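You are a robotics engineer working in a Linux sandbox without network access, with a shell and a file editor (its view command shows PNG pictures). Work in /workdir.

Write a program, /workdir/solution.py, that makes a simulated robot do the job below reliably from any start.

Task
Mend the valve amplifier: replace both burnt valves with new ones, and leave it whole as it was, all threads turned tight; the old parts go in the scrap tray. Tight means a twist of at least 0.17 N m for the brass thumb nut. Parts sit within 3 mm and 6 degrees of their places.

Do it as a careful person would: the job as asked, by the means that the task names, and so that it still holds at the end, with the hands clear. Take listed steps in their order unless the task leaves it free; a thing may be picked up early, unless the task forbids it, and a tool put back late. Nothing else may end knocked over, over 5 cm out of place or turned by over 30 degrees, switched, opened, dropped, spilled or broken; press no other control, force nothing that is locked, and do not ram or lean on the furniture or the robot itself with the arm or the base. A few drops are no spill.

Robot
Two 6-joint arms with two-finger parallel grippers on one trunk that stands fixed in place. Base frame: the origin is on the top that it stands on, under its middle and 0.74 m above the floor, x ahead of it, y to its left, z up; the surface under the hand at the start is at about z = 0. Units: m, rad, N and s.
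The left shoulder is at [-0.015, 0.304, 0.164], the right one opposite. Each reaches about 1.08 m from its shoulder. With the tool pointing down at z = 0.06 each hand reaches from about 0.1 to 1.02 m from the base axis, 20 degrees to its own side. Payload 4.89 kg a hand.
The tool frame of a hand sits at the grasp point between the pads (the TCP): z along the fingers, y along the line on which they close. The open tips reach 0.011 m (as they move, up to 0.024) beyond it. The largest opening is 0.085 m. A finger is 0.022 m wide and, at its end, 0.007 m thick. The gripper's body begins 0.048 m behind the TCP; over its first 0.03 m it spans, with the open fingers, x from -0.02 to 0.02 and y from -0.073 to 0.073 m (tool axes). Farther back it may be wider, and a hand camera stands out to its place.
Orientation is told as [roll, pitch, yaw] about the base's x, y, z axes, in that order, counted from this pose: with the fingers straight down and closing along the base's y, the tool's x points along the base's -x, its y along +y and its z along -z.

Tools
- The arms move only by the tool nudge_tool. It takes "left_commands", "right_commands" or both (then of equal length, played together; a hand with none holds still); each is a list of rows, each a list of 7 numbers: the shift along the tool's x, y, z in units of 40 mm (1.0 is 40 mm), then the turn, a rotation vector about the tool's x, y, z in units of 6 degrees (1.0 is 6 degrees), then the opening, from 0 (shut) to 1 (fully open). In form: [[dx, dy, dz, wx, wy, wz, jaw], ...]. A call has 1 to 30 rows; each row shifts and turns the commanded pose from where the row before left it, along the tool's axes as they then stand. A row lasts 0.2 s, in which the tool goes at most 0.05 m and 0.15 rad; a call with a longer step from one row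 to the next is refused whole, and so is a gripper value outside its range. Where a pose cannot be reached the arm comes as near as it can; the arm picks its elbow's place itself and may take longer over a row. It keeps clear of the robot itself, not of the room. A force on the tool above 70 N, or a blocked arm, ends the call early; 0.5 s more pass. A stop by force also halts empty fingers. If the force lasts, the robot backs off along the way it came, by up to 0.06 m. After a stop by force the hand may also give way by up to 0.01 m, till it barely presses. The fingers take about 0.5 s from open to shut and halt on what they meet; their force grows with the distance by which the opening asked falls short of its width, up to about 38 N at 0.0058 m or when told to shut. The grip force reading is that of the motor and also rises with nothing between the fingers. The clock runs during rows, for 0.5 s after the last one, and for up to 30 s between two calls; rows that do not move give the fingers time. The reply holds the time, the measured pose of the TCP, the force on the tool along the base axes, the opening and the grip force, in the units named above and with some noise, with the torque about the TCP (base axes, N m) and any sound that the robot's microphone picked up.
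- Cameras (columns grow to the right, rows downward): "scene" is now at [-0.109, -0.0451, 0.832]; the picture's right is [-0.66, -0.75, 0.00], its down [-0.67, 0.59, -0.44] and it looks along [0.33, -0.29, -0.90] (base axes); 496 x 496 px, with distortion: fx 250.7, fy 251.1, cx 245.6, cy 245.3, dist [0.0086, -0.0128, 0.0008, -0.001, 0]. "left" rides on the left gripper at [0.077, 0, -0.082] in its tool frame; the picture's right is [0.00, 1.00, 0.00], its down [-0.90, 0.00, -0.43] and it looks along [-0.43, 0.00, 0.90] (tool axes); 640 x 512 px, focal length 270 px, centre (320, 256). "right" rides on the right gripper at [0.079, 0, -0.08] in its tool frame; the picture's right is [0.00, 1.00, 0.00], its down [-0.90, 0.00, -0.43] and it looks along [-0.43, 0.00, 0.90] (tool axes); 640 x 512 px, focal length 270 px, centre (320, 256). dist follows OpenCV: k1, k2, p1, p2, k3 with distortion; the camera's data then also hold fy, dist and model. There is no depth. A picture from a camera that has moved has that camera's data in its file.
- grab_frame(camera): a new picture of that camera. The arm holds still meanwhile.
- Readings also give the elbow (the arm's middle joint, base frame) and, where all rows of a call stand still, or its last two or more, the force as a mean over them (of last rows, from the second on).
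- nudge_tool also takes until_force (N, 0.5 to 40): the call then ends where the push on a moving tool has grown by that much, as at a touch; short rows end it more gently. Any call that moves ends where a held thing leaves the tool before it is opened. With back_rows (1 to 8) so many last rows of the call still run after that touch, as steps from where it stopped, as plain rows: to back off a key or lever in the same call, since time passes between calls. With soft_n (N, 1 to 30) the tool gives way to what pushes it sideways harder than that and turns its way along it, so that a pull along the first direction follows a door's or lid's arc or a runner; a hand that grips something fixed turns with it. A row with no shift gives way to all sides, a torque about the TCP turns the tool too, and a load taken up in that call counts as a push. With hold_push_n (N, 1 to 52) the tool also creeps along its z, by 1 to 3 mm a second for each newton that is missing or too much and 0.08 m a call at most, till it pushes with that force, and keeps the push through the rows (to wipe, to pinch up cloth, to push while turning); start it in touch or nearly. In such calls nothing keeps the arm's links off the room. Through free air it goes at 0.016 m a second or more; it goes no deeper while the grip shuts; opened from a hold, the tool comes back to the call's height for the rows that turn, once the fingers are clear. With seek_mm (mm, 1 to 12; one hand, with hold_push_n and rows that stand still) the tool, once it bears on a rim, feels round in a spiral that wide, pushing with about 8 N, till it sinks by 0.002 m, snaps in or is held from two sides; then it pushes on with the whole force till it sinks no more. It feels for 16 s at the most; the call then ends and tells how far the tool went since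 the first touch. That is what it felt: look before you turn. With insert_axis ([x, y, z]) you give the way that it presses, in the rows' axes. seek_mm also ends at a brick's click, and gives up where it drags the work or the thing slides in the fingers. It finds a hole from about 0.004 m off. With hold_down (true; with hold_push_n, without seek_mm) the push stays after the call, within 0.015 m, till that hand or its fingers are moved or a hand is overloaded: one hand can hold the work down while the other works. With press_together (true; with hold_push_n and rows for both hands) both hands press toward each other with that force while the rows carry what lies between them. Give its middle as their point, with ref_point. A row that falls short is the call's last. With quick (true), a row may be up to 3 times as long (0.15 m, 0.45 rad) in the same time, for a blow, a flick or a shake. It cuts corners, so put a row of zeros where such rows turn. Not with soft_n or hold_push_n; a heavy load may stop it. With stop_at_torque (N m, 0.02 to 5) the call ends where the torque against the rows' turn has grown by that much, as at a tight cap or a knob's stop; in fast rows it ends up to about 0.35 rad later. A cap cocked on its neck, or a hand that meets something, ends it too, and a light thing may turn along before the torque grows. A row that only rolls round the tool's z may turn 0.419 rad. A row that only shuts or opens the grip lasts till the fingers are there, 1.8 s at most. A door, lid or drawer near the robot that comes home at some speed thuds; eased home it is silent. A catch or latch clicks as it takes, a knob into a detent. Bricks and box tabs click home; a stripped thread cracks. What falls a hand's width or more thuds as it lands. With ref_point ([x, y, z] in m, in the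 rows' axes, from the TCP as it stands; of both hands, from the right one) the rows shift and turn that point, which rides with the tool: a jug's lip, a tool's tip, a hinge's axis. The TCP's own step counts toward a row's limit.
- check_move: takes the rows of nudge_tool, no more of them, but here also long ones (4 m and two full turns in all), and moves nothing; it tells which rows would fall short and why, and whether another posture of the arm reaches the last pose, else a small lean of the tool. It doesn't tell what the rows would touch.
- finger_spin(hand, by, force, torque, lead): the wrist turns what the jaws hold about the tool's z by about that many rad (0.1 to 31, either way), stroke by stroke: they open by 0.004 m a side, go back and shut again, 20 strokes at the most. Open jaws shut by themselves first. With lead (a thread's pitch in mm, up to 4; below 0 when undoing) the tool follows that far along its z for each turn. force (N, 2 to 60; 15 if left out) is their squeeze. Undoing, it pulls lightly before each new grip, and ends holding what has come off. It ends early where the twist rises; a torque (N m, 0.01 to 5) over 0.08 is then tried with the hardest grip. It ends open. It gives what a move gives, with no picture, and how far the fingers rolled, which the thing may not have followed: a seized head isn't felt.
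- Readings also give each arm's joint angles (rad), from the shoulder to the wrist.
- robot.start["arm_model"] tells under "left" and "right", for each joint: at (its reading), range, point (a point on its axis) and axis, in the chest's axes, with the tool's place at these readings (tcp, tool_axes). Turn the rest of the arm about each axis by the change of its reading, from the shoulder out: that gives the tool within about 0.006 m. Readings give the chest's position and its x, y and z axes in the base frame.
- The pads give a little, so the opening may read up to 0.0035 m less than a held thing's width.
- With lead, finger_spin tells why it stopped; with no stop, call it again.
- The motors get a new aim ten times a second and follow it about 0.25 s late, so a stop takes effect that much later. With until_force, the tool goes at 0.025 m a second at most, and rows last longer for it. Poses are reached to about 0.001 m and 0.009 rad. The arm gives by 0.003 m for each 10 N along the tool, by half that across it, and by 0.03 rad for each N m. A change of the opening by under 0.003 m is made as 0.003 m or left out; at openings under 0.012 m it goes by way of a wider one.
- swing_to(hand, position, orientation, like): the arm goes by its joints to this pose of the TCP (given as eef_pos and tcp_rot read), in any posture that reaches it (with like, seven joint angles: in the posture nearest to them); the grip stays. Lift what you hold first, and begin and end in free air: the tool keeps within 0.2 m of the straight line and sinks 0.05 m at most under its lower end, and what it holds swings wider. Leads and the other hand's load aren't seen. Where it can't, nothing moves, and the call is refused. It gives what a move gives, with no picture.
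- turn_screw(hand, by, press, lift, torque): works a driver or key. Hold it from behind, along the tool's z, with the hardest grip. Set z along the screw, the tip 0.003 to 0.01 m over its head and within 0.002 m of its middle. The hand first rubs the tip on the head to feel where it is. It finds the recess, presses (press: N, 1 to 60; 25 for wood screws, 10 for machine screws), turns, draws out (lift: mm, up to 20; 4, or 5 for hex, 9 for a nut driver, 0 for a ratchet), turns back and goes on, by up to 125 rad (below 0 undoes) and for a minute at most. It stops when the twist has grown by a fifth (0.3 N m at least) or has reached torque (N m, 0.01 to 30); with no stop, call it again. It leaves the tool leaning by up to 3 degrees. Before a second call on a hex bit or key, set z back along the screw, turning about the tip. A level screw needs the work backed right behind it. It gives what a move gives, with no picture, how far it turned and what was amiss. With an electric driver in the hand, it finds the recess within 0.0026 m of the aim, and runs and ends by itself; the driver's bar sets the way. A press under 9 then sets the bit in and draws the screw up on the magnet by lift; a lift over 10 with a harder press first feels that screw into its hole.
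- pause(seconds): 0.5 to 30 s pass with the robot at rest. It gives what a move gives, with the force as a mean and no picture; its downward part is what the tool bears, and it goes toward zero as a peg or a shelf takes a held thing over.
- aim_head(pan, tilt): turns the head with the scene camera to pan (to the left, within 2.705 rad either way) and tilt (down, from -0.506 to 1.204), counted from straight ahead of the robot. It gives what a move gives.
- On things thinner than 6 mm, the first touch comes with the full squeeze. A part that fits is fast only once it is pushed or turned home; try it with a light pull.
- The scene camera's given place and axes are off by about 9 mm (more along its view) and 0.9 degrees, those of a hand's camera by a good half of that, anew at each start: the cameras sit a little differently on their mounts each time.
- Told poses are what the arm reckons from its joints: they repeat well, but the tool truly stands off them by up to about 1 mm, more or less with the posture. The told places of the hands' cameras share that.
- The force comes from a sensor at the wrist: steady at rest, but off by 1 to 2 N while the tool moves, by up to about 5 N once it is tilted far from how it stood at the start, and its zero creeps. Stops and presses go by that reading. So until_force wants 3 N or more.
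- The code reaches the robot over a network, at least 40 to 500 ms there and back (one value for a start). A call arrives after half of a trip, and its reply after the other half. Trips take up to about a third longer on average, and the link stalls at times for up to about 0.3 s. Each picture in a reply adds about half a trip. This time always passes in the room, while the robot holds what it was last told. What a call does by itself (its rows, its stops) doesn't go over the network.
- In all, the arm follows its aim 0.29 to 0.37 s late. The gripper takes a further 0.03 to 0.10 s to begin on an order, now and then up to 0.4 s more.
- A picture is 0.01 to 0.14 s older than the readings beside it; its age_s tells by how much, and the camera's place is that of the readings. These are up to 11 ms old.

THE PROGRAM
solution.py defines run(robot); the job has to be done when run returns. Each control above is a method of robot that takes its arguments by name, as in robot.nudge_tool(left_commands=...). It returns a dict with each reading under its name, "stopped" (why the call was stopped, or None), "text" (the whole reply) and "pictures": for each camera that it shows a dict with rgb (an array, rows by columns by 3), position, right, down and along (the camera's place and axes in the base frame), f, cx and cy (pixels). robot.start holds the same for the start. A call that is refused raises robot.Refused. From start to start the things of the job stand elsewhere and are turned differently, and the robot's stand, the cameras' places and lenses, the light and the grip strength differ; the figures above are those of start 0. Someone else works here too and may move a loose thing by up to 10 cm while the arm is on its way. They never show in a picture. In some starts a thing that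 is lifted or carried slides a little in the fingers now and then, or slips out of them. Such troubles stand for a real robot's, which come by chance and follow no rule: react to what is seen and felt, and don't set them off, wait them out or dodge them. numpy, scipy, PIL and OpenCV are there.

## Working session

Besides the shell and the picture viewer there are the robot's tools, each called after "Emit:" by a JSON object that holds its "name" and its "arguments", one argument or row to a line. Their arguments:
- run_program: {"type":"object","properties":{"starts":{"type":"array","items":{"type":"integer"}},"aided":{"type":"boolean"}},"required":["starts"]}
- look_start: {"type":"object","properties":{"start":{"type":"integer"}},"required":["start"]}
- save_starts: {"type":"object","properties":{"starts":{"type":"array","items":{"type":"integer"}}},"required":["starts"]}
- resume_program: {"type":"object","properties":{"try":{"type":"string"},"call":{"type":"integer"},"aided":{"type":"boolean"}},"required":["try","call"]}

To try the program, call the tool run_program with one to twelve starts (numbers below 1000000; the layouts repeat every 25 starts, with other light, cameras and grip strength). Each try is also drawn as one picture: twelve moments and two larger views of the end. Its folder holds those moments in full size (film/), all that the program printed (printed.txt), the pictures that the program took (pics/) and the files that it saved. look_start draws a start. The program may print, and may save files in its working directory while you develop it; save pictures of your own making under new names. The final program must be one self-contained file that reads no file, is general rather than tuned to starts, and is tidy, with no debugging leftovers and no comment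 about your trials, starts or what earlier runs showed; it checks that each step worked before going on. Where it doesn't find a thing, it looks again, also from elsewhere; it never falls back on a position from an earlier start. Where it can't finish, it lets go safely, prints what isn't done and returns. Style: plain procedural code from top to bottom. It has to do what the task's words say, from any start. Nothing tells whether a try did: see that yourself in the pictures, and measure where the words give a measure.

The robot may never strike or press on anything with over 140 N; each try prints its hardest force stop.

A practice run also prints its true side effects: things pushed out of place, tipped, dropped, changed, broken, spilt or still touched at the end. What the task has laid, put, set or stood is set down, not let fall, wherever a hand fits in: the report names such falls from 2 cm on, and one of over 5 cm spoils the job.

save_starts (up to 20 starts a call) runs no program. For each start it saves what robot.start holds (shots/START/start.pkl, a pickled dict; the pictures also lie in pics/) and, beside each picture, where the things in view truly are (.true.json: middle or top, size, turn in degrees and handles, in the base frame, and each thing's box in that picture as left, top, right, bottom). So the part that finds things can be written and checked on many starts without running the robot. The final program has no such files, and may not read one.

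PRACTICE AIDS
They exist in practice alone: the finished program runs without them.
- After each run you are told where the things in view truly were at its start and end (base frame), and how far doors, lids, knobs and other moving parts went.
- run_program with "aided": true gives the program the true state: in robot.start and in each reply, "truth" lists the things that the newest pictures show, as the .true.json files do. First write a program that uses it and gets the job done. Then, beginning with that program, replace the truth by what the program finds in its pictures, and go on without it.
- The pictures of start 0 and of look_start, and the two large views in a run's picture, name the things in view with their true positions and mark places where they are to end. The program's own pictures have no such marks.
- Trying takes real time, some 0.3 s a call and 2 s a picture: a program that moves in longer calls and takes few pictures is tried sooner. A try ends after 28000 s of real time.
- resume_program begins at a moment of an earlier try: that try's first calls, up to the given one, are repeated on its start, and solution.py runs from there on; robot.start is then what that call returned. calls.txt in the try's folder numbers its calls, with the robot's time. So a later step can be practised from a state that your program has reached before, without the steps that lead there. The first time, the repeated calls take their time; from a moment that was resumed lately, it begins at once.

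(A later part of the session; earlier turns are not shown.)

```bash
cd /workdir && cat src/c_move.py src/d_see.py
```

```text
# ---------------------------------------------------------------- moving

def measured(hand="right"):
    reply = STATE["reply"]
    turn = Rotation.from_euler("xyz", reply[hand + "_tcp_rot"]).as_matrix()
    return frame(reply[hand + "_eef_pos"], turn) @ DOWN


def reading(name):
    return np.array(STATE["reply"]["right_" + name])


def rows_through(start, poses, gap):
    rows = []
    for pose in poses:
        step = inverse(start) @ pose
        rows.append([*(step[:3, 3] / 0.04), *(turn_of(step) / np.radians(6)), gap / 0.085])
        start = pose
    return np.array(rows).tolist()


def play(poses, gap=None, **options):
    """Take the right hand through these frames; returns why it stopped early, or None."""
    if gap is not None:
        STATE["gap"] = gap
    for first in range(0, len(poses), 30):
        part = poses[first:first + 30]
        reply = STATE["robot"].nudge_tool(right_commands=rows_through(STATE["tool"], part, STATE["gap"]), **options)
        STATE["reply"] = reply
        stopped = reply["stopped"] or ("out of reach" if "out of reach" in reply["text"] else None)
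        if stopped or "hold_push_n" in options:
            STATE["tool"] = measured()
            return stopped
        pressed = np.linalg.norm(reading("contact_force")) > 7
        STATE["tool"] = between(part[-1], measured(), 0 if pressed else 0.5)
    return None


def line_to(goal, step=0.03, start=None):
    start = STATE["tool"] if start is None else start
    distance, angle = apart(start, goal)
    count = int(max(distance / step, angle / 0.12)) + 1
    return [between(start, goal, (i + 1) / count) for i in range(count)]


def slide(goal, step=0.03, gap=None, **options):
    """Move in a straight line."""
    return play(line_to(goal, step), gap, **options)


def rise(height, step=0.03, **options):
    return slide(shifted(STATE["tool"], UP * height), step, **options)


def settle(goal):
    """Bring the tool to a frame close by, as exactly as it goes."""
    for _ in range(5):
        stopped = slide(goal, 0.005, until_force=6)
        STATE["tool"] = measured()
        distance, angle = apart(STATE["tool"], goal)
        if stopped or distance < 0.0007 and angle < 0.007:
            return


def reach_in(goal):
    """Move the open fingers along their length to a frame; False where something is in their way."""
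    slide(backed(goal, apart(STATE["tool"], goal)[0] - 0.005))
    slide(goal, 0.005, until_force=6)
    return apart(measured(), goal)[0] < 0.005


def set_jaws(gap):
    play([STATE["tool"]], gap)
    return float(reading("finger_gap"))


def frames_along(path, side=1):
    """Tool frames along joint waypoints, spaced to fit into rows."""
    fine = skeleton(np.vstack([joint_steps(a, b, 0.005) for a, b in zip(path, path[1:])]), side)[0]
    poses = [fine[0]]
    for pose in fine[1:-1]:
        distance, angle = apart(poses[-1], pose)
        if distance > 0.03 or angle > 0.11:
            poses.append(pose)
    return poses[1:] + [fine[-1]]


def load_balls():
    return None if STATE["held"] is None else STATE["held"]["balls"]


def robot_agrees(poses, gap):
    """Whether the robot itself finds these frames in reach."""
    rows = rows_through(STATE["tool"], poses[::-(len(poses) // 30 + 1)][::-1], gap)
    return "fall short" not in STATE["robot"].check_move(right_commands=rows)["text"]


def travel(goal, gap=None):
    """Go to a tool frame through free air. False, with nothing moved, where there is no way."""
    joints = joints_for(goal)
    gap = STATE["gap"] if gap is None else gap
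    width = max(gap, float(reading("finger_gap")))
    if joints is None or clearance(joints, width, load_balls())[0] < 0.002:
        return False
    start = joints_for(STATE["tool"])
    start = np.delete(reading("joint angles"), 2) if start is None else start
    path = find_path(start, joints, width, load_balls())
    if path is None or not robot_agrees(frames_along(path), gap):
        return False
    stopped = play(frames_along(path), gap)
    if stopped or apart(measured(), goal)[0] > 0.012:
        raise Trouble(f"a move through the air fell short ({stopped})")
    return True


def room_at(tool, gap, skip=(), load=None):
    """The least room that the hand has in coming to a frame along its fingers and leaving it upward."""
    joints = [joints_for(pose) for pose in (tool, backed(tool, HOVER / 2), backed(tool, HOVER), shifted(tool, UP * HOVER))]
    if any(q is None for q in joints) or np.ptp(joints, axis=0).max() > 1.2:
        return -1.0
    return clearance(np.array(joints), gap, load, skip, low=True).min()


def play_left(poses, gap):
    """Take the left hand through these frames, and note the room that its arm then takes."""
    for first in range(0, len(poses), 30):
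        rows = rows_through(measured("left"), poses[first:first + 30], gap)
        STATE["reply"] = STATE["robot"].nudge_tool(left_commands=rows)
        if STATE["reply"]["stopped"]:
            break
    _, centres, radii, link = arm_balls(np.delete(STATE["reply"]["left_joint angles"], 2))
    low, high = [centres[0] * [1, -1, 1] + side * radii[:, None] for side in (-1, 1)]
    THINGS["left arm"] = (np.eye(4), [np.array([low[link == i].min(0), high[link == i].max(0)]) for i in range(1, 8)])
    THINGS["left hand"] = (measured("left"), HAND_BOXES)
    if STATE["reply"]["stopped"] or apart(measured("left"), poses[-1])[0] > 0.01:
        raise Trouble(f"the left arm fell short ({STATE['reply']['stopped']})")


def slide_left(goal, gap):
    play_left(line_to(goal, 0.02, measured("left")), gap)


def swing_left(joints, gap):
    play_left(frames_along([np.delete(STATE["reply"]["left_joint angles"], 2), np.array(joints)], -1), gap)
# ---------------------------------------------------------------- seeing

def view_of(picture, on_hand):
    """A picture with its camera's frame, how far away the right arm is in it, and a mask of the rest."""
    axes = Rotation.from_matrix(np.column_stack([picture["right"], picture["down"], picture["along"]]))
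    rgb = np.float32(picture["rgb"])
    view = {"told": frame(picture["position"], axes.as_matrix()), "on_hand": on_hand, "tool": measured(), "rgb": rgb,
            "open": np.ones(rgb.shape[:2], np.float32), "dist": picture.get("dist"),
            "focus": np.array([picture["f"], picture.get("fy", picture["f"])]),
            "middle": np.array([picture["cx"], picture["cy"]]) - 0.5}
    tools, links, radii, _ = arm_balls(np.delete(reading("joint angles"), 2))
    hand = hand_balls(float(reading("finger_gap")))[10:]
    centres = np.vstack([links[0, :40], apply(tools[0], hand[:, :3])]) - camera_of(view)[:3, 3]
    radii = np.r_[radii[:40] - 0.005, hand[:, 3] + 0.002]
    depth = rays_of(view) @ centres.T
    inside = radii ** 2 + depth ** 2 - np.sum(centres ** 2, 1)
    depth = np.where((depth > 0) & (inside > 0), depth - np.sqrt(np.abs(inside)), 9).min(2)
    view["depth"] = cv2.resize(np.float32(depth), rgb.shape[1::-1], interpolation=cv2.INTER_NEAREST)
    return masked(view, depth < 9)


def camera_of(view, fix=None):
    return view["told"] @ (STATE["fix"] if fix is None else fix) if view["on_hand"] else view["told"]


def rays_of(view):
    """Directions of sight on a coarse grid over the picture."""
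    rows, columns = view["open"].shape
    rays = np.dstack(np.meshgrid(np.arange(1.5, columns, 4), np.arange(1.5, rows, 4)))
    rays = np.dstack([(rays - view["middle"]) / view["focus"], np.ones(rays.shape[:2])])
    return rays / np.linalg.norm(rays, axis=2, keepdims=True) @ camera_of(view)[:3, :3].T


def masked(view, hidden):
    shown = cv2.resize(np.float32(~hidden), view["open"].shape[::-1], interpolation=cv2.INTER_NEAREST)
    return {**view, "open": view["open"] * shown}


def without(view, things, level=0.0):
    """The view with these things masked out, where they stand above this height."""
    eye, rays = camera_of(view)[:3, 3], rays_of(view)
    far = eye + rays * ((eye[2] - level - 0.004 * (level > 0.002)) / np.maximum(-rays[..., 2:], 0.1))
    for place, boxes in things:
        view = masked(view, behind(eye, far, place, [bounds + [[-0.003], [0.003]] for bounds in boxes]))
    return view


def project(view, points, fix=None):
    local = apply(inverse(camera_of(view, fix)), points)
    ray = local[..., :2] / np.maximum(local[..., 2:], 1e-3)
    if view["dist"] is not None:
        square = np.minimum(np.sum(ray ** 2, -1, keepdims=True), 3)
        ray = ray * (1 + view["dist"][0] * square + view["dist"][1] * square ** 2)
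    return ray * view["focus"] + view["middle"]


def sample(image, pixels):
    """The image at these pixels; 0 outside."""
    flat_list = np.float32(pixels).reshape(-1, 2)
    padded = np.pad(flat_list, ((0, -len(flat_list) % 1024), (0, 0))).reshape(-1, 1024, 2)
    values = cv2.remap(image, padded, None, cv2.INTER_LINEAR)
    return values.reshape(-1, *image.shape[2:])[:len(flat_list)].reshape(pixels.shape[:-1] + image.shape[2:])


def behind(eye, points, place, boxes):
    """Which of the points a thing's boxes hide from an eye."""
    start, ends = apply(inverse(place), eye), apply(inverse(place), points)
    way = ends - start + 1e-9
    hidden = np.zeros(points.shape[:-1], bool)
    for low, high in boxes:
        a, b = (low + 0.0005 - start) / way, (high - 0.0005 - start) / way
        hidden |= np.maximum(np.minimum(a, b).max(-1), 0) < np.minimum(np.maximum(a, b).min(-1), 1)
    return hidden


def in_sight(view, points, things):
    eye = camera_of(view)[:3, 3]
    seen = sample(view["depth"], project(view, points)) > np.linalg.norm(points - eye, axis=-1) + 0.02
    for place, boxes in things:
        seen &= ~behind(eye, points, place, boxes)
    return seen


def patch(x, y, z, colour):
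    """Rows (x, y, z, r, g, b) of a colour pattern."""
    return [(a, b, z, *colour) for a in np.atleast_1d(x) for b in np.atleast_1d(y)]


def shades(rgb, colours):
    """Lab values for matching with these colours, without glare; where they are equally red, without shadow too."""
    if np.ptp(colours[:, 0]) == 0:
        rgb = np.minimum(rgb * colours[0, 0] / np.maximum(rgb[..., :1], 30), 255)
    return cv2.cvtColor(np.float32(np.minimum(rgb, colours.max(0)) / 255), cv2.COLOR_RGB2Lab)


def likeness(view, pattern, spots):
    """How well the picture matches a pattern laid at each (x, y, yaw), from -1 to 1."""
    pattern = np.array(pattern)
    ground = spots[:, :1] + 1j * spots[:, 1:2] + np.exp(1j * spots[:, 2:]) * (pattern[:, 0] + 1j * pattern[:, 1])
    pixels = project(view, np.dstack([ground.real, ground.imag, 0 * ground.real + pattern[:, 2]]))
    weight = np.float32(sample(view["open"], pixels) > 0.99)[..., None]
    count = weight.sum(1, keepdims=True) + 1e-6
    labs = [shades(rgb, pattern[:, 3:]) for rgb in (sample(view["rgb"], pixels), pattern[None, :, 3:])]
    seen, wanted = [weight * (lab - (weight * lab).sum(1, keepdims=True) / count) for lab in labs]
    shared, mine, theirs = [np.sum(a * b, (1, 2)) for a, b in ((seen, wanted), (seen, seen), (wanted, wanted))]
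    strength = np.sqrt(np.maximum(mine, 0.5 * theirs) * theirs) + 1e-6
    return shared / strength * np.minimum(count.ravel() / len(pattern) + 0.2, 1)


def search(view, pattern, area, step, yaws, wanted=1):
    """The best matches of a pattern within area (x0, x1, y0, y1), as (likeness, frame)."""
    spots = np.array(np.meshgrid(np.arange(*area[:2], step), np.arange(*area[2:], step), yaws)).reshape(3, -1).T
    spots = spots[sample(view["open"], project(view, spots * [1, 1, 0] + UP * pattern[0][2])) > 0]
    if not len(spots):
        return []
    scores = np.concatenate([likeness(view, pattern, part) for part in np.array_split(spots, len(spots) // 8000 + 1)])
    steps = np.array([step, step, np.ptp(yaws) / len(yaws)])
    around = np.array(np.meshgrid(*[np.linspace(-1, 1, 5)] * 3)).reshape(3, -1).T * steps
    matches = []
    for _ in range(wanted + 2):
        spot = spots[scores.argmax()]
        scores[np.linalg.norm(spots[:, :2] - spot[:2], axis=1) < 0.025] = -1
        for scale in (0.8, 0.4, 0.2):
            near = likeness(view, pattern, spot + around * scale)
            spot = spot + around[near.argmax()] * scale
        if all(np.linalg.norm(place[:2, 3] - spot[:2]) > 0.025 for _, place in matches):
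            matches.append((near.max(), flat(spot[0], spot[1], 0, spot[2])))
    return sorted(matches, key=lambda match: -match[0])[:wanted]


def edge(start, end, count, contrast):
    """Rows (point, direction, colour step from its right side to its left) along a straight edge."""
    points = np.linspace(start, end, count + 2)[1:-1]
    return np.hstack([points, np.tile([*np.subtract(end, start), *contrast], (count, 1))])


def rectangle(x0, x1, y0, y1, z, contrast, spacing=0.005):
    ends = np.array([[x0, y0, z], [x1, y0, z], [x1, y1, z], [x0, y1, z], [x0, y0, z]])
    return np.vstack([edge(a, b, int(np.linalg.norm(b - a) / spacing), contrast) for a, b in zip(ends, ends[1:])])


def circle(x, y, z, radius, contrast, count=24):
    angle = np.arange(count) * 2 * np.pi / count
    spokes = np.c_[np.cos(angle), np.sin(angle), 0 * angle]
    return np.hstack([[x, y, z] + radius * spokes, np.cross(UP, spokes), np.tile(contrast, (count, 1))])


def ring(x, y, z, radius, colour, count):
    return [(*row[:3], *colour) for row in circle(x, y, z, radius, colour, count)]


def edges_at(place, edges):
    return np.hstack([apply(place, edges[:, :3]), edges[:, 3:6] @ place[:3, :3].T, edges[:, 6:]])


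def normals(view, place, edges, fix=None):
    """The pixels of edges, and the directions across them."""
    pixels = project(view, apply(place, edges[:, :3]), fix)
    along = project(view, apply(place, edges[:, :3] + 1e-4 * edges[:, 3:6]), fix) - pixels
    return pixels, along[:, ::-1] * [1, -1] / (np.linalg.norm(along, axis=1, keepdims=True) + 1e-12)


def contrast_of(steps, edges):
    """How much of these colour steps, given per edge, is of the sort that the edge has."""
    size = np.linalg.norm(edges[:, 6:9], axis=1, keepdims=True)
    return np.where(size > 0, np.einsum("ijk,ik->ij", steps, edges[:, 6:9]) / (size + 1e-9), np.linalg.norm(steps, axis=2))


def find_edges(view, place, edges, reach, fix):
    """For each model edge: the pixel where the picture has it, its normal and its strength."""
    pixels, normal = normals(view, place, edges, fix)
    offsets = np.arange(-reach - 1.5, reach + 1.6, 0.5)
    line = pixels[:, None] + normal[:, None] * offsets[:, None]
    colours = sum(sample(view["rgb"], line + side * normal[:, None, ::-1] * [-1, 1]) for side in (-1.2, 0, 1.2)) / 3
    slope = contrast_of(colours[:, 4:] - colours[:, :-4], edges)
    offsets = offsets[2:-2]
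    peak = (np.sqrt(np.maximum(slope, 0)) * np.exp(-0.5 * (offsets / reach) ** 2))[:, 1:-1].argmax(1) + 1
    rows = np.arange(len(edges))
    for _ in range(2):
        peak = np.clip(peak + np.argmax([slope[rows, peak + side] for side in (-1, 0, 1)], 0) - 1, 1, len(offsets) - 2)
    a, b, c = (slope[rows, peak + side] for side in (-1, 0, 1))
    offset = offsets[peak] + 0.25 * np.clip((a - c) / np.minimum(a - 2 * b + c, -1e-6), -1, 1)
    return pixels + normal * offset[:, None], normal, np.where((b >= a) & (b >= c), b, 0)


def visible_edges(view, model, place, fix=None):
    edges = model["edges"](apply(inverse(place), camera_of(view, fix)[:3, 3]))
    return edges[in_sight(view, apply(place, edges[:, :3]), [(place, model["boxes"]), *model["others"]])]


def moved(place, model, by):
    return place @ model["pivot"] @ frame(by[:3], by[3:6]) @ inverse(model["pivot"])


def scan(view, model, place, spans):
    """Try all shifts and turns up to spans; returns how well the best one fits the picture, and that one."""
    edges = visible_edges(view, model, place)
    if len(edges) < 10:
        return 0.0, np.zeros(6)
    changes = np.array(list(product(*[np.linspace(-span, span, 15 if span else 1) for span in spans])))
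    pixels = project(view, np.stack([apply(moved(place, model, by), edges[:, :3]) for by in changes], axis=1))
    across = 2.2 * normals(view, place, edges)[1][:, None]
    steps = sample(view["rgb"], pixels + across) - sample(view["rgb"], pixels - across)
    scores = np.tanh(contrast_of(steps, edges) / 50).mean(0)
    best = np.argmax(scores - 0.03 * np.sum((changes / np.maximum(spans, 1e-9)) ** 2, axis=1))
    return scores[best], changes[best]


def fit(views, model, place, freedom, first=np.zeros(6), reaches=(4, 3, 3, 2, 2), calibrate=False):
    """Move a thing's frame, from a first change on, till its edges lie on those in the pictures.

    freedom is how far it may be off along and about the axes of the model's pivot. With calibrate,
    the hand camera's mounting is fitted too. Returns the frame and the share of the visible edges
    that were found where they belong.
    """
    scale = np.r_[freedom, np.array([0.005, 0.005, 0.005, 0.01, 0.01, 0.01]) * calibrate]
    free = np.flatnonzero(scale)
    change = np.r_[first, np.zeros(6)]

    def frames(values):
        return moved(place, model, values), STATE["fix"] @ frame(values[6:9], values[9:])

    def misses(values):
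        now, fix = frames(values)
        return np.concatenate([np.sum((project(view, apply(now, points), fix) - pixels) * normal, 1)
                               for view, points, pixels, normal, _ in found])

    for reach in reaches:
        now, fix = frames(change)
        seen = [(view, visible_edges(view, model, now, fix)) for view in views]
        found = [(view, edges[:, :3], *find_edges(view, now, edges, reach, fix)) for view, edges in seen if len(edges)]
        if not found:
            return place, 0.0
        trust = np.clip((np.concatenate([item[4] for item in found]) - 5) / 20, 0, 1)
        for _ in range(3):
            miss = misses(change)
            slopes = np.array([misses(change + 1e-3 * scale * np.eye(12)[i]) - miss for i in free]).T * 1e3
            weighted = slopes.T * trust / (1 + (miss / max(0.25 * reach, 0.8)) ** 2)
            change[free] -= scale[free] * np.linalg.solve(weighted @ slopes + np.eye(len(free)),
                                                          weighted @ miss + change[free] / scale[free])
    miss = misses(change)
    now, STATE["fix"] = frames(change)
    STATE["dev"] = (found, miss, trust)
    return now, np.sum((np.abs(miss) < 1.3) & (trust > 0.1)) / max(len(trust), 20)


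GRID = np.dstack(np.meshgrid(np.arange(-0.1, 0.6, 0.004), np.arange(-1.2, 0.5, 0.004), 0.0))


def bare_wood(view):
    """Which cells of the bench a view shows, and which of those show plain wood."""
    rgb = cv2.GaussianBlur(view["rgb"], (0, 0), 1.0) + 1
    red, green, blue = rgb.transpose(2, 0, 1)
    warm = (red > 1.15 * green) & (green > 1.4 * blue) & (red > 110)
    usual = np.median(rgb[warm], axis=0) if warm.any() else np.array(WOOD)
    tint = green / red - usual[1] / usual[0]
    glare = (red > 0.95 * usual[0]) & (tint > 0)
    wood = glare | (red > 0.42 * usual[0]) & (np.abs(tint) < 0.1) & (blue < 0.85 * green)
    steep = cv2.morphologyEx(np.log(green), cv2.MORPH_GRADIENT, np.ones((3, 3))) > 0.22
    pixels = project(view, GRID)
    shown = sample(view["open"], pixels) > 0.99
    return shown, shown & (sample(np.float32(wood & ~steep), pixels) > 0.5)


def map_bench(views):
    """Note how far each cell of the bench is from odds and ends, and from anything not seen to be free."""
    shown, wood = np.any([bare_wood(without(view, THINGS.values())) for view in views], axis=0)
    wood = cv2.medianBlur(np.uint8(wood), 3) > 0
    known = np.zeros_like(shown)
    for place, boxes in THINGS.values():
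        known |= box_distance(GRID + 0.003 * UP, place, boxes) < 0.03
    for name, free in (("clutter", wood | known), ("unsure", wood)):
        STATE[name] = cv2.distanceTransform(np.uint8(free), cv2.DIST_L2, 5) * 0.004


def bench_distance(name, points):
    return sample(STATE[name], (points[..., :2] - GRID[0, 0, :2]) / 0.004)
```

```bash
cd /workdir && cat src/e_things.py src/f_find.py
```

```text
# ---------------------------------------------------------------- the things of the job
#
# A kind of thing has boxes that contain it, a colour pattern to find it by (with the step and the
# least likeness of that search), its edges for an eye, and the width and height at which the jaws
# take it. "freedom" is how far it may be from where it is expected, along and about its own axes;
# "play" is the same for it in the fingers, in the tool's axes. Its frame lies under its middle, with
# x along its length; a valve's frame lies at the tips of its pins, with z along the valve.

WOOD, RED, BLACK, GREY = (182, 135, 70), (105, 65, 55), (62, 57, 50), (140, 130, 115)
BRASS, YELLOW, BLUE, GREEN = (215, 160, 45), (150, 120, 50), (85, 100, 135), (75, 125, 65)
BROWN, WHITE, SOOT, ORANGE = (85, 48, 20), (170, 155, 135), (42, 36, 32), (182, 108, 58)
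DARKER, LIGHTER, GOLDEN, GREYER, EITHER = (-0.8, -1, -0.4), (1, 1, 1), (1, 0.7, 0), (-1, -0.2, 0.6), (0, 0, 0)
STUDS, SOCKETS = (-0.078, 0.078), (-0.044, 0.0, 0.044)
DECK = 0.055
FLATS = np.radians(15)      # a valve's glass has twelve flats, turned by this against the square of its pins
UPRIGHT = {"rest": np.eye(4), "freedom": (0.005, 0.005, 0, 0, 0, 0.05), "play": (0.003, 0.0005, 0.003, 0, 0.015, 0),
           "period": np.pi, "least": 0.45, "share": 0.5}

AMPLIFIER_EDGES = np.vstack(
    [rectangle(x - 0.0145, x + 0.0145, 0.065, 0.1124, 0.1065, LIGHTER, 0.004) for x in (-0.065, 0.065)]
    + [rectangle(-0.0855, 0.0855, -0.046, -0.0302, 0.055, (0.5, 1, -0.2), 0.007),
       rectangle(-0.1196, 0.1196, -0.0496, 0.1196, 0.054, DARKER, 0.012),
       circle(0, 0.091, 0.0945, 0.0117, (-0.6, 0.2, 1), 12)])
CLOSED_EDGES = np.vstack([AMPLIFIER_EDGES, rectangle(-0.095, 0.095, -0.027, 0.027, 0.159, DARKER, 0.01)]
                         + [circle(x, 0, 0.172, 0.0121, GOLDEN, 20) for x in STUDS])
AMPLIFIER = {
    **UPRIGHT,
    "boxes": [box(-0.119, 0.119, -0.049, 0.119, 0, 0.053), box(0.07, 0.1, -0.065, -0.049, 0.01, 0.042),
              box(-0.1, -0.03, 0.066, 0.112, 0.05, 0.105), box(0.03, 0.1, 0.066, 0.112, 0.05, 0.105),
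              box(-0.011, 0.011, 0.08, 0.102, 0.05, 0.094)]
    + [box(x - 0.005, x + 0.005, -0.005, 0.005, 0.05, 0.171) for x in STUDS],
    "patterns": [patch((-0.111, 0.111), (-0.035, 0.0, 0.04, 0.08, 0.11), 0.055, RED)
    + patch((-0.08, -0.04, 0.0, 0.04, 0.08), 0.052, 0.055, RED)
    + patch((-0.07, -0.035, 0.0, 0.035, 0.07), -0.038, 0.055, YELLOW)
    + patch((-0.065, 0.065), (0.074, 0.089, 0.104), 0.106, GREY)
    + patch((-0.09, -0.04, 0.04, 0.09), (0.078, 0.1), 0.104, BLACK)
    + patch((-0.004, 0.004), (0.087, 0.095), 0.095, BLUE)
    + patch((-0.132, 0.132), (-0.03, 0.03, 0.09), 0.054, WOOD)
    + patch((-0.09, -0.02, 0.05), (-0.062, 0.14), 0.054, WOOD)],
    "edges": lambda eye: AMPLIFIER_EDGES, "step": 0.012, "period": 2 * np.pi, "least": 0.3, "width": 0.07}
CLOSED_PATTERN = (AMPLIFIER["patterns"][0] + patch((-0.055, -0.02, 0.02, 0.055), (-0.016, 0.016), 0.159, BLACK)
                  + patch((-0.084, -0.072, 0.072, 0.084), (-0.005, 0.005), 0.172, BRASS))

CAGE = {
    **UPRIGHT,
    "boxes": [box(-0.095, 0.095, -0.027, 0.027, 0, 0.104), box(-0.025, 0.025, -0.006, 0.006, 0.104, 0.124)],
    "patterns": [patch((-0.088, -0.06, -0.03, 0.03, 0.06, 0.088), (-0.02, 0.02), 0.104, BLACK)
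    + patch((-0.085, -0.03, 0.03, 0.085), (-0.036, 0.036), 0.104, WOOD)
    + patch((-0.104, 0.104), (-0.015, 0.015), 0.104, WOOD)],
    "edges": lambda eye: rectangle(-0.095, 0.095, -0.027, 0.027, 0.104, (-1, -0.4, -0.2), 0.004),
    "step": 0.008, "width": 0.012, "grip": 0.131}

BAR = {
    **UPRIGHT,
    "boxes": [box(-0.088, 0.088, -0.01, 0.01, 0, 0.012)],
    "patterns": [patch((-0.085, -0.068, -0.035, 0.0, 0.035, 0.068, 0.085), (-0.006, 0.006), 0.012, ORANGE)
    + patch((-0.08, -0.04, 0.0, 0.04, 0.08), (-0.018, 0.018), 0.006, WOOD)
    + patch((-0.096, 0.096), (-0.005, 0.005), 0.006, WOOD)],
    "edges": lambda eye: np.vstack([rectangle(-0.088, 0.088, -0.01, 0.01, 0.012, EITHER, 0.004)]
                                   + [circle(x, 0, 0.012, 0.004, (-1, -0.4, 0), 16) for x in STUDS]),
    "step": 0.006, "width": 0.02, "grip": 0.026}


def nut_pattern(top, hole, around):
    return ring(0, 0, 0.013, 0.009, top, 12) + ring(0, 0, 0.013, 0.001, hole, 4) + ring(0, 0, 0.008, 0.019, around, 12)


NUT = {
    **UPRIGHT,
    "boxes": [box(-0.012, 0.012, -0.012, 0.012, 0, 0.013)],
    "patterns": [nut_pattern(BRASS, BROWN, WOOD), nut_pattern((55, 35, 5), (20, 6, 0), (110, 75, 35))],
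    "edges": lambda eye: np.vstack([circle(0, 0, 0.013, 0.0121, EITHER, 28), circle(0, 0, 0.013, 0.003, DARKER, 16)]),
    "freedom": (0.005, 0.005, 0, 0, 0, 0), "play": (0.003, 0.0003, 0.002, 0, 0, 0),
    "step": 0.003, "period": 0, "share": 0.65, "width": 0.025, "grip": 0.027}

TRAY = {
    **UPRIGHT,
    "boxes": [box(-0.055, 0.055, -0.075, 0.075, 0, 0.004)]
    + [box(x - 0.002, x + 0.002, -0.075, 0.075, 0, 0.032) for x in (-0.053, 0.053)]
    + [box(-0.055, 0.055, y - 0.002, y + 0.002, 0, 0.032) for y in (-0.073, 0.073)],
    "patterns": [patch((-0.048, 0.048), np.linspace(-0.068, 0.068, 5), 0.03, GREEN)
    + patch((-0.025, 0.025), (-0.068, -0.03, 0.03, 0.068), 0.03, GREEN)
    + patch((-0.064, 0.064), (-0.06, -0.02, 0.02, 0.06), 0.026, WOOD)
    + patch((-0.035, 0.0, 0.035), (-0.084, 0.084), 0.026, WOOD)],
    "edges": lambda eye: rectangle(-0.0548, 0.0548, -0.0748, 0.0748, 0.032, (-1, 0.3, 0), 0.007),
    "step": 0.01, "least": 0.55, "share": 0.55}

HOLDER = {
    **UPRIGHT,
    "boxes": [box(-0.03, 0.03, -0.07, 0.07, 0, 0.022)],
    "patterns": [[row for y in (-0.035, 0.035) for row in patch((-0.005, 0.005), (y - 0.005, y + 0.005), 0.022, BROWN)
                + patch((-0.017, 0.017), (y - 0.012, y, y + 0.012), 0.022, WOOD) + patch(0, (y - 0.017, y + 0.017), 0.022, WOOD)]],
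    "edges": lambda eye: np.vstack([rectangle(-0.03, 0.03, -0.07, 0.07, 0.022, EITHER, 0.01)]
                                   + [circle(0, y, 0.022, 0.011, DARKER, 24) for y in (-0.035, 0.035)]),
    "step": 0.006, "least": 0.6, "share": 0.8}

LEAFLET_PATTERN = (patch(0, np.linspace(-0.195, 0.195, 9), 0.008, BROWN) + patch(0, np.linspace(-0.195, 0.195, 5), 0.085, BROWN)
                   + patch(-0.008, np.linspace(-0.195, 0.195, 9), 0, WOOD) + patch(0.012, np.linspace(-0.195, 0.195, 5), 0.115, WHITE))


def valve_edges(eye):
    """The outline of a valve's base, anode and dome. Seen from the top, the glass mirrors and hides what is in it."""
    out = np.hypot(*eye[:2])
    slant = np.arctan2(out, eye[2] - 0.0685)
    rim = circle(0, 0, 0.0145, 0.0161, GREYER, 48)
    near = rim[:, 0] > 0.016 ** 2 / out
    edges = [rim[near] if eye[2] > 0.014 else rim[~near] * [1, 1, 1, -1, -1, -1, 1, 1, 1]]
    dome = circle(0, 0, 0.0015, 0.0141, EITHER, 40) if slant < 0.85 else circle(0, 0, 0.001, 0.0125, GREYER, 32)
    dome = edges_at(frame((0, 0, 0.0685), (0, slant, 0)), dome)
    edges.append(dome[dome[:, 2] > 0.068])
    if out > 0.04 and slant < 0.85:
        bands = np.vstack([circle(0, 0, 0.031, 0.016, EITHER, 40), circle(0, 0, 0.062, 0.0142, EITHER, 48)])
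        edges.append(bands[bands[:, 0] > 0.008])
    for radius, low, high, count in [(0.0159, 0.014, 0.031, 9), (0.0102, 0.039, 0.06, 9), (0.0125, 0.062, 0.069, 4)]:
        if out > 0.04 and (slant > 0.85 or radius > 0.015):
            x, y = radius ** 2 / out, radius * np.sqrt(1 - (radius / out) ** 2)
            edges += [edge((x, y, low), (x, y, high), count, GREYER), edge((x, -y, high), (x, -y, low), count, GREYER)]
    return edges_at(flat(0, 0, 0, np.arctan2(eye[1], eye[0])), np.vstack(edges))


VALVE = {
    "boxes": [box(-0.007, 0.007, -0.007, 0.007, 0, 0.014), box(-0.0145, 0.0145, -0.0145, 0.0145, 0.014, 0.081)],
    "patterns": [patch((-0.024, -0.019, -0.014), (-0.012, -0.004, 0.004, 0.012), 0.017, SOOT)
    + patch((-0.002, 0.006, 0.014), (-0.005, 0.005), 0.016, BLACK) + patch((0.026, 0.032), (-0.007, 0.007), 0.016, SOOT)
    + patch((-0.024, -0.015), (-0.021, 0.021), 0.016, WOOD) + patch((-0.004, 0.005, 0.014, 0.032), (-0.016, 0.016), 0.016, WOOD)
    + patch((-0.038, 0.046), (-0.01, 0.01), 0.016, WOOD)],
    "rest": frame((-0.041, 0, 0.0174), (0, np.radians(92.6), 0)),
    "freedom": (0, 0.005, 0.005, 0.1, 0, 0), "play": (0.002, 0.0005, 0.003, 0.02, 0.03, 0.02),
    "edges": valve_edges, "step": 0.007, "period": 2 * np.pi, "least": 0.5, "share": 0.5, "width": 0.0285, "grip": 0.07}

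PINS = np.array(list(product((-0.006, 0.006), (-0.006, 0.006), [0.0016])))
PIN_EDGES = np.vstack([circle(0, 0, 0.014, 0.0153, DARKER, 48)] + [circle(*pin, 0.0017, LIGHTER, 12) for pin in PINS])

SEATS = {"cage": flat(0, 0, DECK), "bar": flat(0, 0, 0.142),
         **{f"nut {i}": flat(x, 0, 0.159) for i, x in enumerate(STUDS)},
         **{f"valve {i}": flat(x, 0, 0.058) for i, x in enumerate(SOCKETS)}}
NUTS, SPARES = ("nut 0", "nut 1"), ("spare 0", "spare 1")
THREAD_TURNS = 6.3          # turns of a nut, 1 mm each, from where its thread takes to its seat
MEETING = flat(0.33, -0.03, 0.36, -1.0) @ frame(turn=(0, np.pi / 2, 0))     # the left hand, holding a valve upright
IN_LEFT_HAND = frame((0.019, 0, 0.011), (0, -np.pi / 2, 0))
KINDS = {"amplifier": AMPLIFIER, "cage": CAGE, "bar": BAR, "nut": NUT, "tray": TRAY, "holder": HOLDER,
         "valve": VALVE, "spare": VALVE}


def kind_of(name):
    return KINDS[name.split()[0]]


def put(name, place):
    """Note where a thing is; what is mounted on the amplifier goes with it."""
    THINGS[name] = (place, kind_of(name)["boxes"])
    if name == "amplifier":
        for part, seat in MOUNTED.items():
            put(part, place @ seat)


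def put_leaflet(front):
    """The leaflets stand in a row behind the work, each a board leaning back on a block."""
    THINGS["leaflet block"] = (flat(front, 0), [box(0, 0.5, -2, 2, 0, 0.105)])
    THINGS["leaflet"] = (frame((front, 0, 0.1), (0, 0.6, 0)), [box(0, 0.3, -2, 2, 0, 0.33)])


def place_of(name):
    return THINGS[name][0]


def model_of(name):
    """What a thing's fit needs: its edges, the boxes that hide them, its own and other things', and a pivot."""
    kind, parts = kind_of(name), MOUNTED if name == "amplifier" else {}
    boxes = kind["boxes"] + [bounds + seat[:3, 3] for part, seat in parts.items() for bounds in kind_of(part)["boxes"]]
    others = [thing for other, thing in THINGS.items() if other != name and other not in parts]
    if STATE["held"] and STATE["held"]["name"] != name:
        others.append((measured() @ STATE["held"]["grip"], kind_of(STATE["held"]["name"])["boxes"]))
    return {"edges": kind["edges"], "boxes": [] if kind is VALVE else boxes, "others": others,
            "pivot": frame((0, 0, 0.045 if kind is VALVE else 0))}


def hold(name, grip):
    """Note that a thing is in the right hand, at this frame in the tool's frame."""
    if name in THINGS:
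        STATE["taken from"] = (THINGS.pop(name)[0], MOUNTED.pop(name, None))
    balls = balls_of(kind_of(name)["boxes"])
    STATE["held"] = {"name": name, "grip": grip, "balls": np.c_[apply(grip, balls[:, :3]), balls[:, 3]]}


def holding():
    """The name of what the right hand holds, or None."""
    return STATE["held"] and STATE["held"]["name"]


def is_lying(name):
    return abs(place_of(name)[2, 2]) < 0.5


def middle_of(name):
    return apply(place_of(name), (0, 0, 0.04 if kind_of(name) is VALVE else 0.01))


def is_in_tray(name):
    return bool(np.all(np.abs(apply(inverse(place_of("tray")), middle_of(name))[:2]) < (0.05, 0.07)))


# ---------------------------------------------------------------- finding the things

def look():
    play([STATE["tool"]] * 2)
    return view_of(STATE["robot"].grab_frame(camera="right")["pictures"]["right"], True)


def shows(tool, point, others):
    """Whether the camera would see a point from this tool frame."""
    joints, camera = joints_for(tool), tool @ CAMERA_MOUNT
    x, y, depth = apply(inverse(camera), point)
    if joints is None or abs(x) > 0.8 * depth or not -0.7 * depth < y < 0.15 * depth:
        return False
    _, centres, radii, link = arm_balls(joints)
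    sight = np.linspace(camera[:3, 3], point, 20)
    blocked = np.linalg.norm(sight[:, None] - centres[0, link < 5], axis=2) < radii[link < 5] + 0.01
    return not blocked.any() and not any(behind(sight[0], sight[-1:], *thing)[0] for thing in others)


def views_of(point, height, others=()):
    """Look at a point from one side after another, from about this height above it."""
    bearing = np.arctan2(*(point[:2] - FOOT)[::-1])
    for yaw in bearing + np.array([0, -1.4, 1.4, -2.6, 2.6]):
        for out, up, lean in ((0, 0, 0), (0.06, 0, 0), (0, 0.06, 0), (0.11, 0.06, 0), (-0.06, 0.06, 0), (0, 0, -0.4), (0, 0, 0.4)):
            x, y, z = point + [out * np.cos(bearing), out * np.sin(bearing), 0]
            tool = backed(from_above(x, y, z, yaw, lean), height + up) @ frame((-0.02, 0, 0))
            if shows(tool, point, others) and travel(tool):
                yield look()
                break


def matches(name, view, around, spread, wanted=3):
    """Where a picture shows something like this thing near a frame and at its height, as (likeness, frame)."""
    kind = kind_of(name)
    ground = around @ inverse(kind["rest"])
    x, y, z = ground[:3, 3]
    yaws = yaw_of(ground) + np.arange(-kind["period"] / 2, kind["period"] / 2 + 1e-3, 0.17)
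    view, area = without(view, model_of(name)["others"], z), (x - spread, x + spread, y - spread, y + spread)
    patterns = [np.add(pattern, (0, 0, z, 0, 0, 0)) for pattern in kind["patterns"]]
    found = [match for pattern in patterns for match in search(view, pattern, area, kind["step"], yaws, wanted)]
    return [(score, shifted(place, UP * z) @ kind["rest"])
            for score, place in sorted(found, key=lambda match: -match[0]) if score > kind["least"]]


def measure(name, view, *places, freedom=None):
    """Fit a thing's edges near the best of these frames. Where they are found, its place is noted."""
    kind, model = kind_of(name), model_of(name)
    freedom = np.array(freedom or kind["freedom"])
    scans = [(*scan(view, model, place, 1.8 * freedom), place) for place in places]
    fits = [(score, *fit([view], model, place, freedom, change))
            for score, change, place in sorted(scans, key=lambda item: -item[0])[:3]]
    _, place, share = max(fits, key=lambda item: item[0] + item[2], default=(0, None, 0))
    if share > kind["share"]:
        put(name, place)
    return share > kind["share"]


def locate(name, view, spread=0.02):
    """Find a thing in a picture, at or near its last place."""
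    places = [place for _, place in matches(name, view, place_of(name), spread)]
    if kind_of(name) is VALVE:
        places += [place @ inverse(VALVE["rest"]) @ flat(0.01, 0, 0, np.pi) @ VALVE["rest"] for place in places]
    return measure(name, view, place_of(name), *places)


def views_around_thing(name):
    """Pictures of the place of a thing and of more and more around it, each with how far around."""
    point = middle_of(name)
    for height, spread in ((0.2, 0.13), (0.3, 0.16), (0.4, 0.3)):
        yield from ((view, spread) for view in views_of(point, height))


def find(name):
    """Look for a thing that may have been moved."""
    if not any(locate(name, view, spread) for view, spread in views_around_thing(name)):
        raise Trouble(f"the {name} is not to be found")


def floor_under(name):
    """The height of what is under the middle of a thing: cage, deck, tray or bench."""
    x, y, _ = apply(inverse(place_of("amplifier")), middle_of(name))
    if "cage" in MOUNTED and abs(x) < 0.095 and abs(y) < 0.027:
        return 0.159
    if abs(x) < 0.12 and -0.05 < y < 0.12:
        return DECK
    return 0.004 if is_in_tray(name) else 0


def find_fallen(name):
    """Look for a thing that has slipped out: back on its seat, on the bench, on the amplifier or in the tray."""
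    fallen, seat = place_of(name), STATE["taken from"][1]
    for view, spread in views_around_thing(name):
        locate("amplifier", view)
        if seat is not None and measure(name, view, place_of("amplifier") @ seat, freedom=(0.001, 0.001, 0.002, 0, 0, 0)):
            MOUNTED[name] = seat
            return put(name, place_of("amplifier") @ seat)
        for level in (0, DECK, 0.159, 0.004):
            put(name, shifted(fallen, UP * level))
            if locate(name, view, spread) and floor_under(name) == level:
                return
    put(name, fallen)
    raise Trouble(f"the {name} has fallen and is not to be found")


def approach(name, go):
    """Go toward a thing by calling go, and look at it; where it is not there any more, find it and go again.

    Returns what go returned, and the picture.
    """
    seen_elsewhere = False
    for _ in range(6):
        before = place_of(name)
        result = go()
        view = look()
        in_place = locate(name, view) or seen_elsewhere
        if not in_place:
            find(name)
        distance, angle = apart(before, place_of(name))
        same = distance < 0.007 and (angle < 0.1 or kind_of(name) is NUT)
        if in_place and same:
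            return result, view
        seen_elsewhere = same
    raise Trouble(f"the {name} does not stay where it is seen")


def measure_held(view):
    """See how the thing in the hand really sits."""
    name, grip = holding(), STATE["held"]["grip"]
    play = kind_of(name)["play"]
    model, place = {**model_of(name), "pivot": inverse(grip) @ frame((0, 0, 0.012))}, view["tool"] @ grip
    _, change = scan(view, model, place, (0.007, 0, 0.009, 0, 3.3 * play[4], 0))
    place, share = fit([view], model, place, play, change)
    if share > 0.5:
        hold(name, inverse(view["tool"]) @ place)


def measure_pins(place, view):
    """The frame of a valve whose pins face the camera, with x and y along their square; None if they are not seen."""
    busy = cv2.GaussianBlur(cv2.morphologyEx(view["rgb"][..., 1], cv2.MORPH_GRADIENT, np.ones((5, 5))), (0, 0), 2)
    shifts = np.linspace(-0.005, 0.005, 15)
    places = [place @ flat(x, y, 0, roll) for x, y, roll in product(shifts, shifts, np.radians(np.arange(-45, 45, 4)))]
    scores = sample(busy, project(view, np.array([apply(place, PINS) for place in places]))).prod(1)
    model = {"edges": lambda eye: PIN_EDGES, "boxes": [], "others": [], "pivot": np.eye(4)}
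    place, share = fit([view], model, places[scores.argmax()], (0.001, 0.001, 0.003, 0.05, 0.05, 0.05), reaches=(5, 4, 3, 3, 2, 2))
    return place if share > 0.6 else None


def views_around():
    """Pictures from the start, then from higher up and from the head, without swinging the shoulder."""
    robot = STATE["robot"]
    yield STATE["first view"]
    heading = reading("joint angles")[0]
    for out, yaw in ((0.3, 0), (0.3, -1.3), (0.3, 1.3), (0.42, 0), (0.2, 0)):
        x, y, _ = apply(flat(*FOOT, 0, heading), (out, 0.134, 0))
        if travel(from_above(x, y, 0.46, yaw)):
            yield look()
    for pan in (-0.4, -1.0):
        STATE["reply"] = robot.aim_head(pan=pan, tilt=1.05)
        yield view_of(robot.grab_frame(camera="scene")["pictures"]["scene"], False)


def calibrate(place):
    """Measure the closed amplifier from all sides, and with it how the camera sits on the hand."""
    MOUNTED.update(SEATS)
    put("amplifier", place)
    model = {**model_of("amplifier"), "edges": lambda eye: CLOSED_EDGES, "others": []}
    facing = yaw_of(place) + np.pi / 2
    high = [(0.05, 0.44, yaw, 0) for yaw in (0, 1.4, -1.4)]
    low = [(0.025, z, facing + turn, ahead) for turn, z, ahead in
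           ((0, 0.25, 0.05), (1.57, 0.28, 0.05), (-1.57, 0.28, 0.05), (2.6, 0.25, 0), (-2.6, 0.25, 0))]
    views, STATE["fix"] = [], np.eye(4)
    for stations, least in ((high, 0.45), (low, 0.65)):
        for back, z, yaw, ahead in stations:
            x, y, _ = apply(place, (0, back, 0))
            if travel(from_above(x + ahead * np.cos(yaw), y + ahead * np.sin(yaw), z, yaw)):
                views.append(look())
        place, share = fit(views, model, place, (0.02, 0.02, 0, 0, 0, 0.1),
                           reaches=(14, 12, 10, 8, 6, 4, 3, 2, 2), calibrate=True)
        put("amplifier", place)
        if share < least:
            return False
    STATE["bench views"] = views[:3]
    return True


def find_amplifier():
    for _ in range(3):
        best = (0, None)
        for view in views_around():
            found = search(view, CLOSED_PATTERN, (0.1, 0.44, -0.9, 0.1), 0.012, np.radians(np.arange(-180, 180, 10)))
            best = max([best, *found], key=lambda match: match[0])
            if best[0] > 0.72:
                break
        if best[1] is not None and calibrate(best[1]):
            return
        STATE["first view"] = look()
    raise Trouble("the amplifier is not to be found")


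def survey(side):
    """Look over the bench beside the amplifier (left 1, right -1), and note what lies and stands there."""
    y = place_of("amplifier")[1, 3]
    views = list(islice(views_of(np.array([0.28, y + side * 0.24, 0]), 0.42), 2))
    STATE["bench views"] += views
    views = STATE["bench views"][:3] + views
    fronts = [match for view in views for match in search(view, LEAFLET_PATTERN, (0.4, 0.6, y - 0.2, y + 0.2), 0.006, [0.0])]
    score, front = max(fronts, key=lambda match: match[0], default=(0, None))
    if score > 0.7:
        put_leaflet(front[0, 3] - 0.002)
    for name in ("tray", "holder"):
        around = flat(0.28, y + side * 0.24)
        found = [(*match, view) for view in views if name not in THINGS for match in matches(name, view, around, 0.22, 1)]
        any(measure(name, view, place) for _, place, view in sorted(found, key=lambda match: -match[0]))
    map_bench(STATE["bench views"])
    return views


def find_spares(views):
    """Look closely at whatever may be a new valve in these pictures, till both are known."""
    around = flat(0.28, place_of("amplifier")[1, 3] - 0.17) @ VALVE["rest"]
    found = [match for view in views for match in matches("spare", view, around, 0.24, 4)]
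    tried = [place_of(name) for name in SPARES if name in THINGS]
    for _, place in sorted(found, key=lambda match: -match[0]):
        missing = [name for name in SPARES if name not in THINGS]
        middle = apply(place, (0, 0, 0.045))
        if not missing or any(np.linalg.norm(apply(other, (0, 0, 0.045)) - middle) < 0.025 for other in tried):
            continue
        tried.append(place)
        put(missing[0], place)
        if not any(locate(missing[0], view, 0.03) for view in islice(views_of(middle, 0.13, model_of(missing[0])["others"]), 2)):
            del THINGS[missing[0]]
    map_bench(STATE["bench views"])
```

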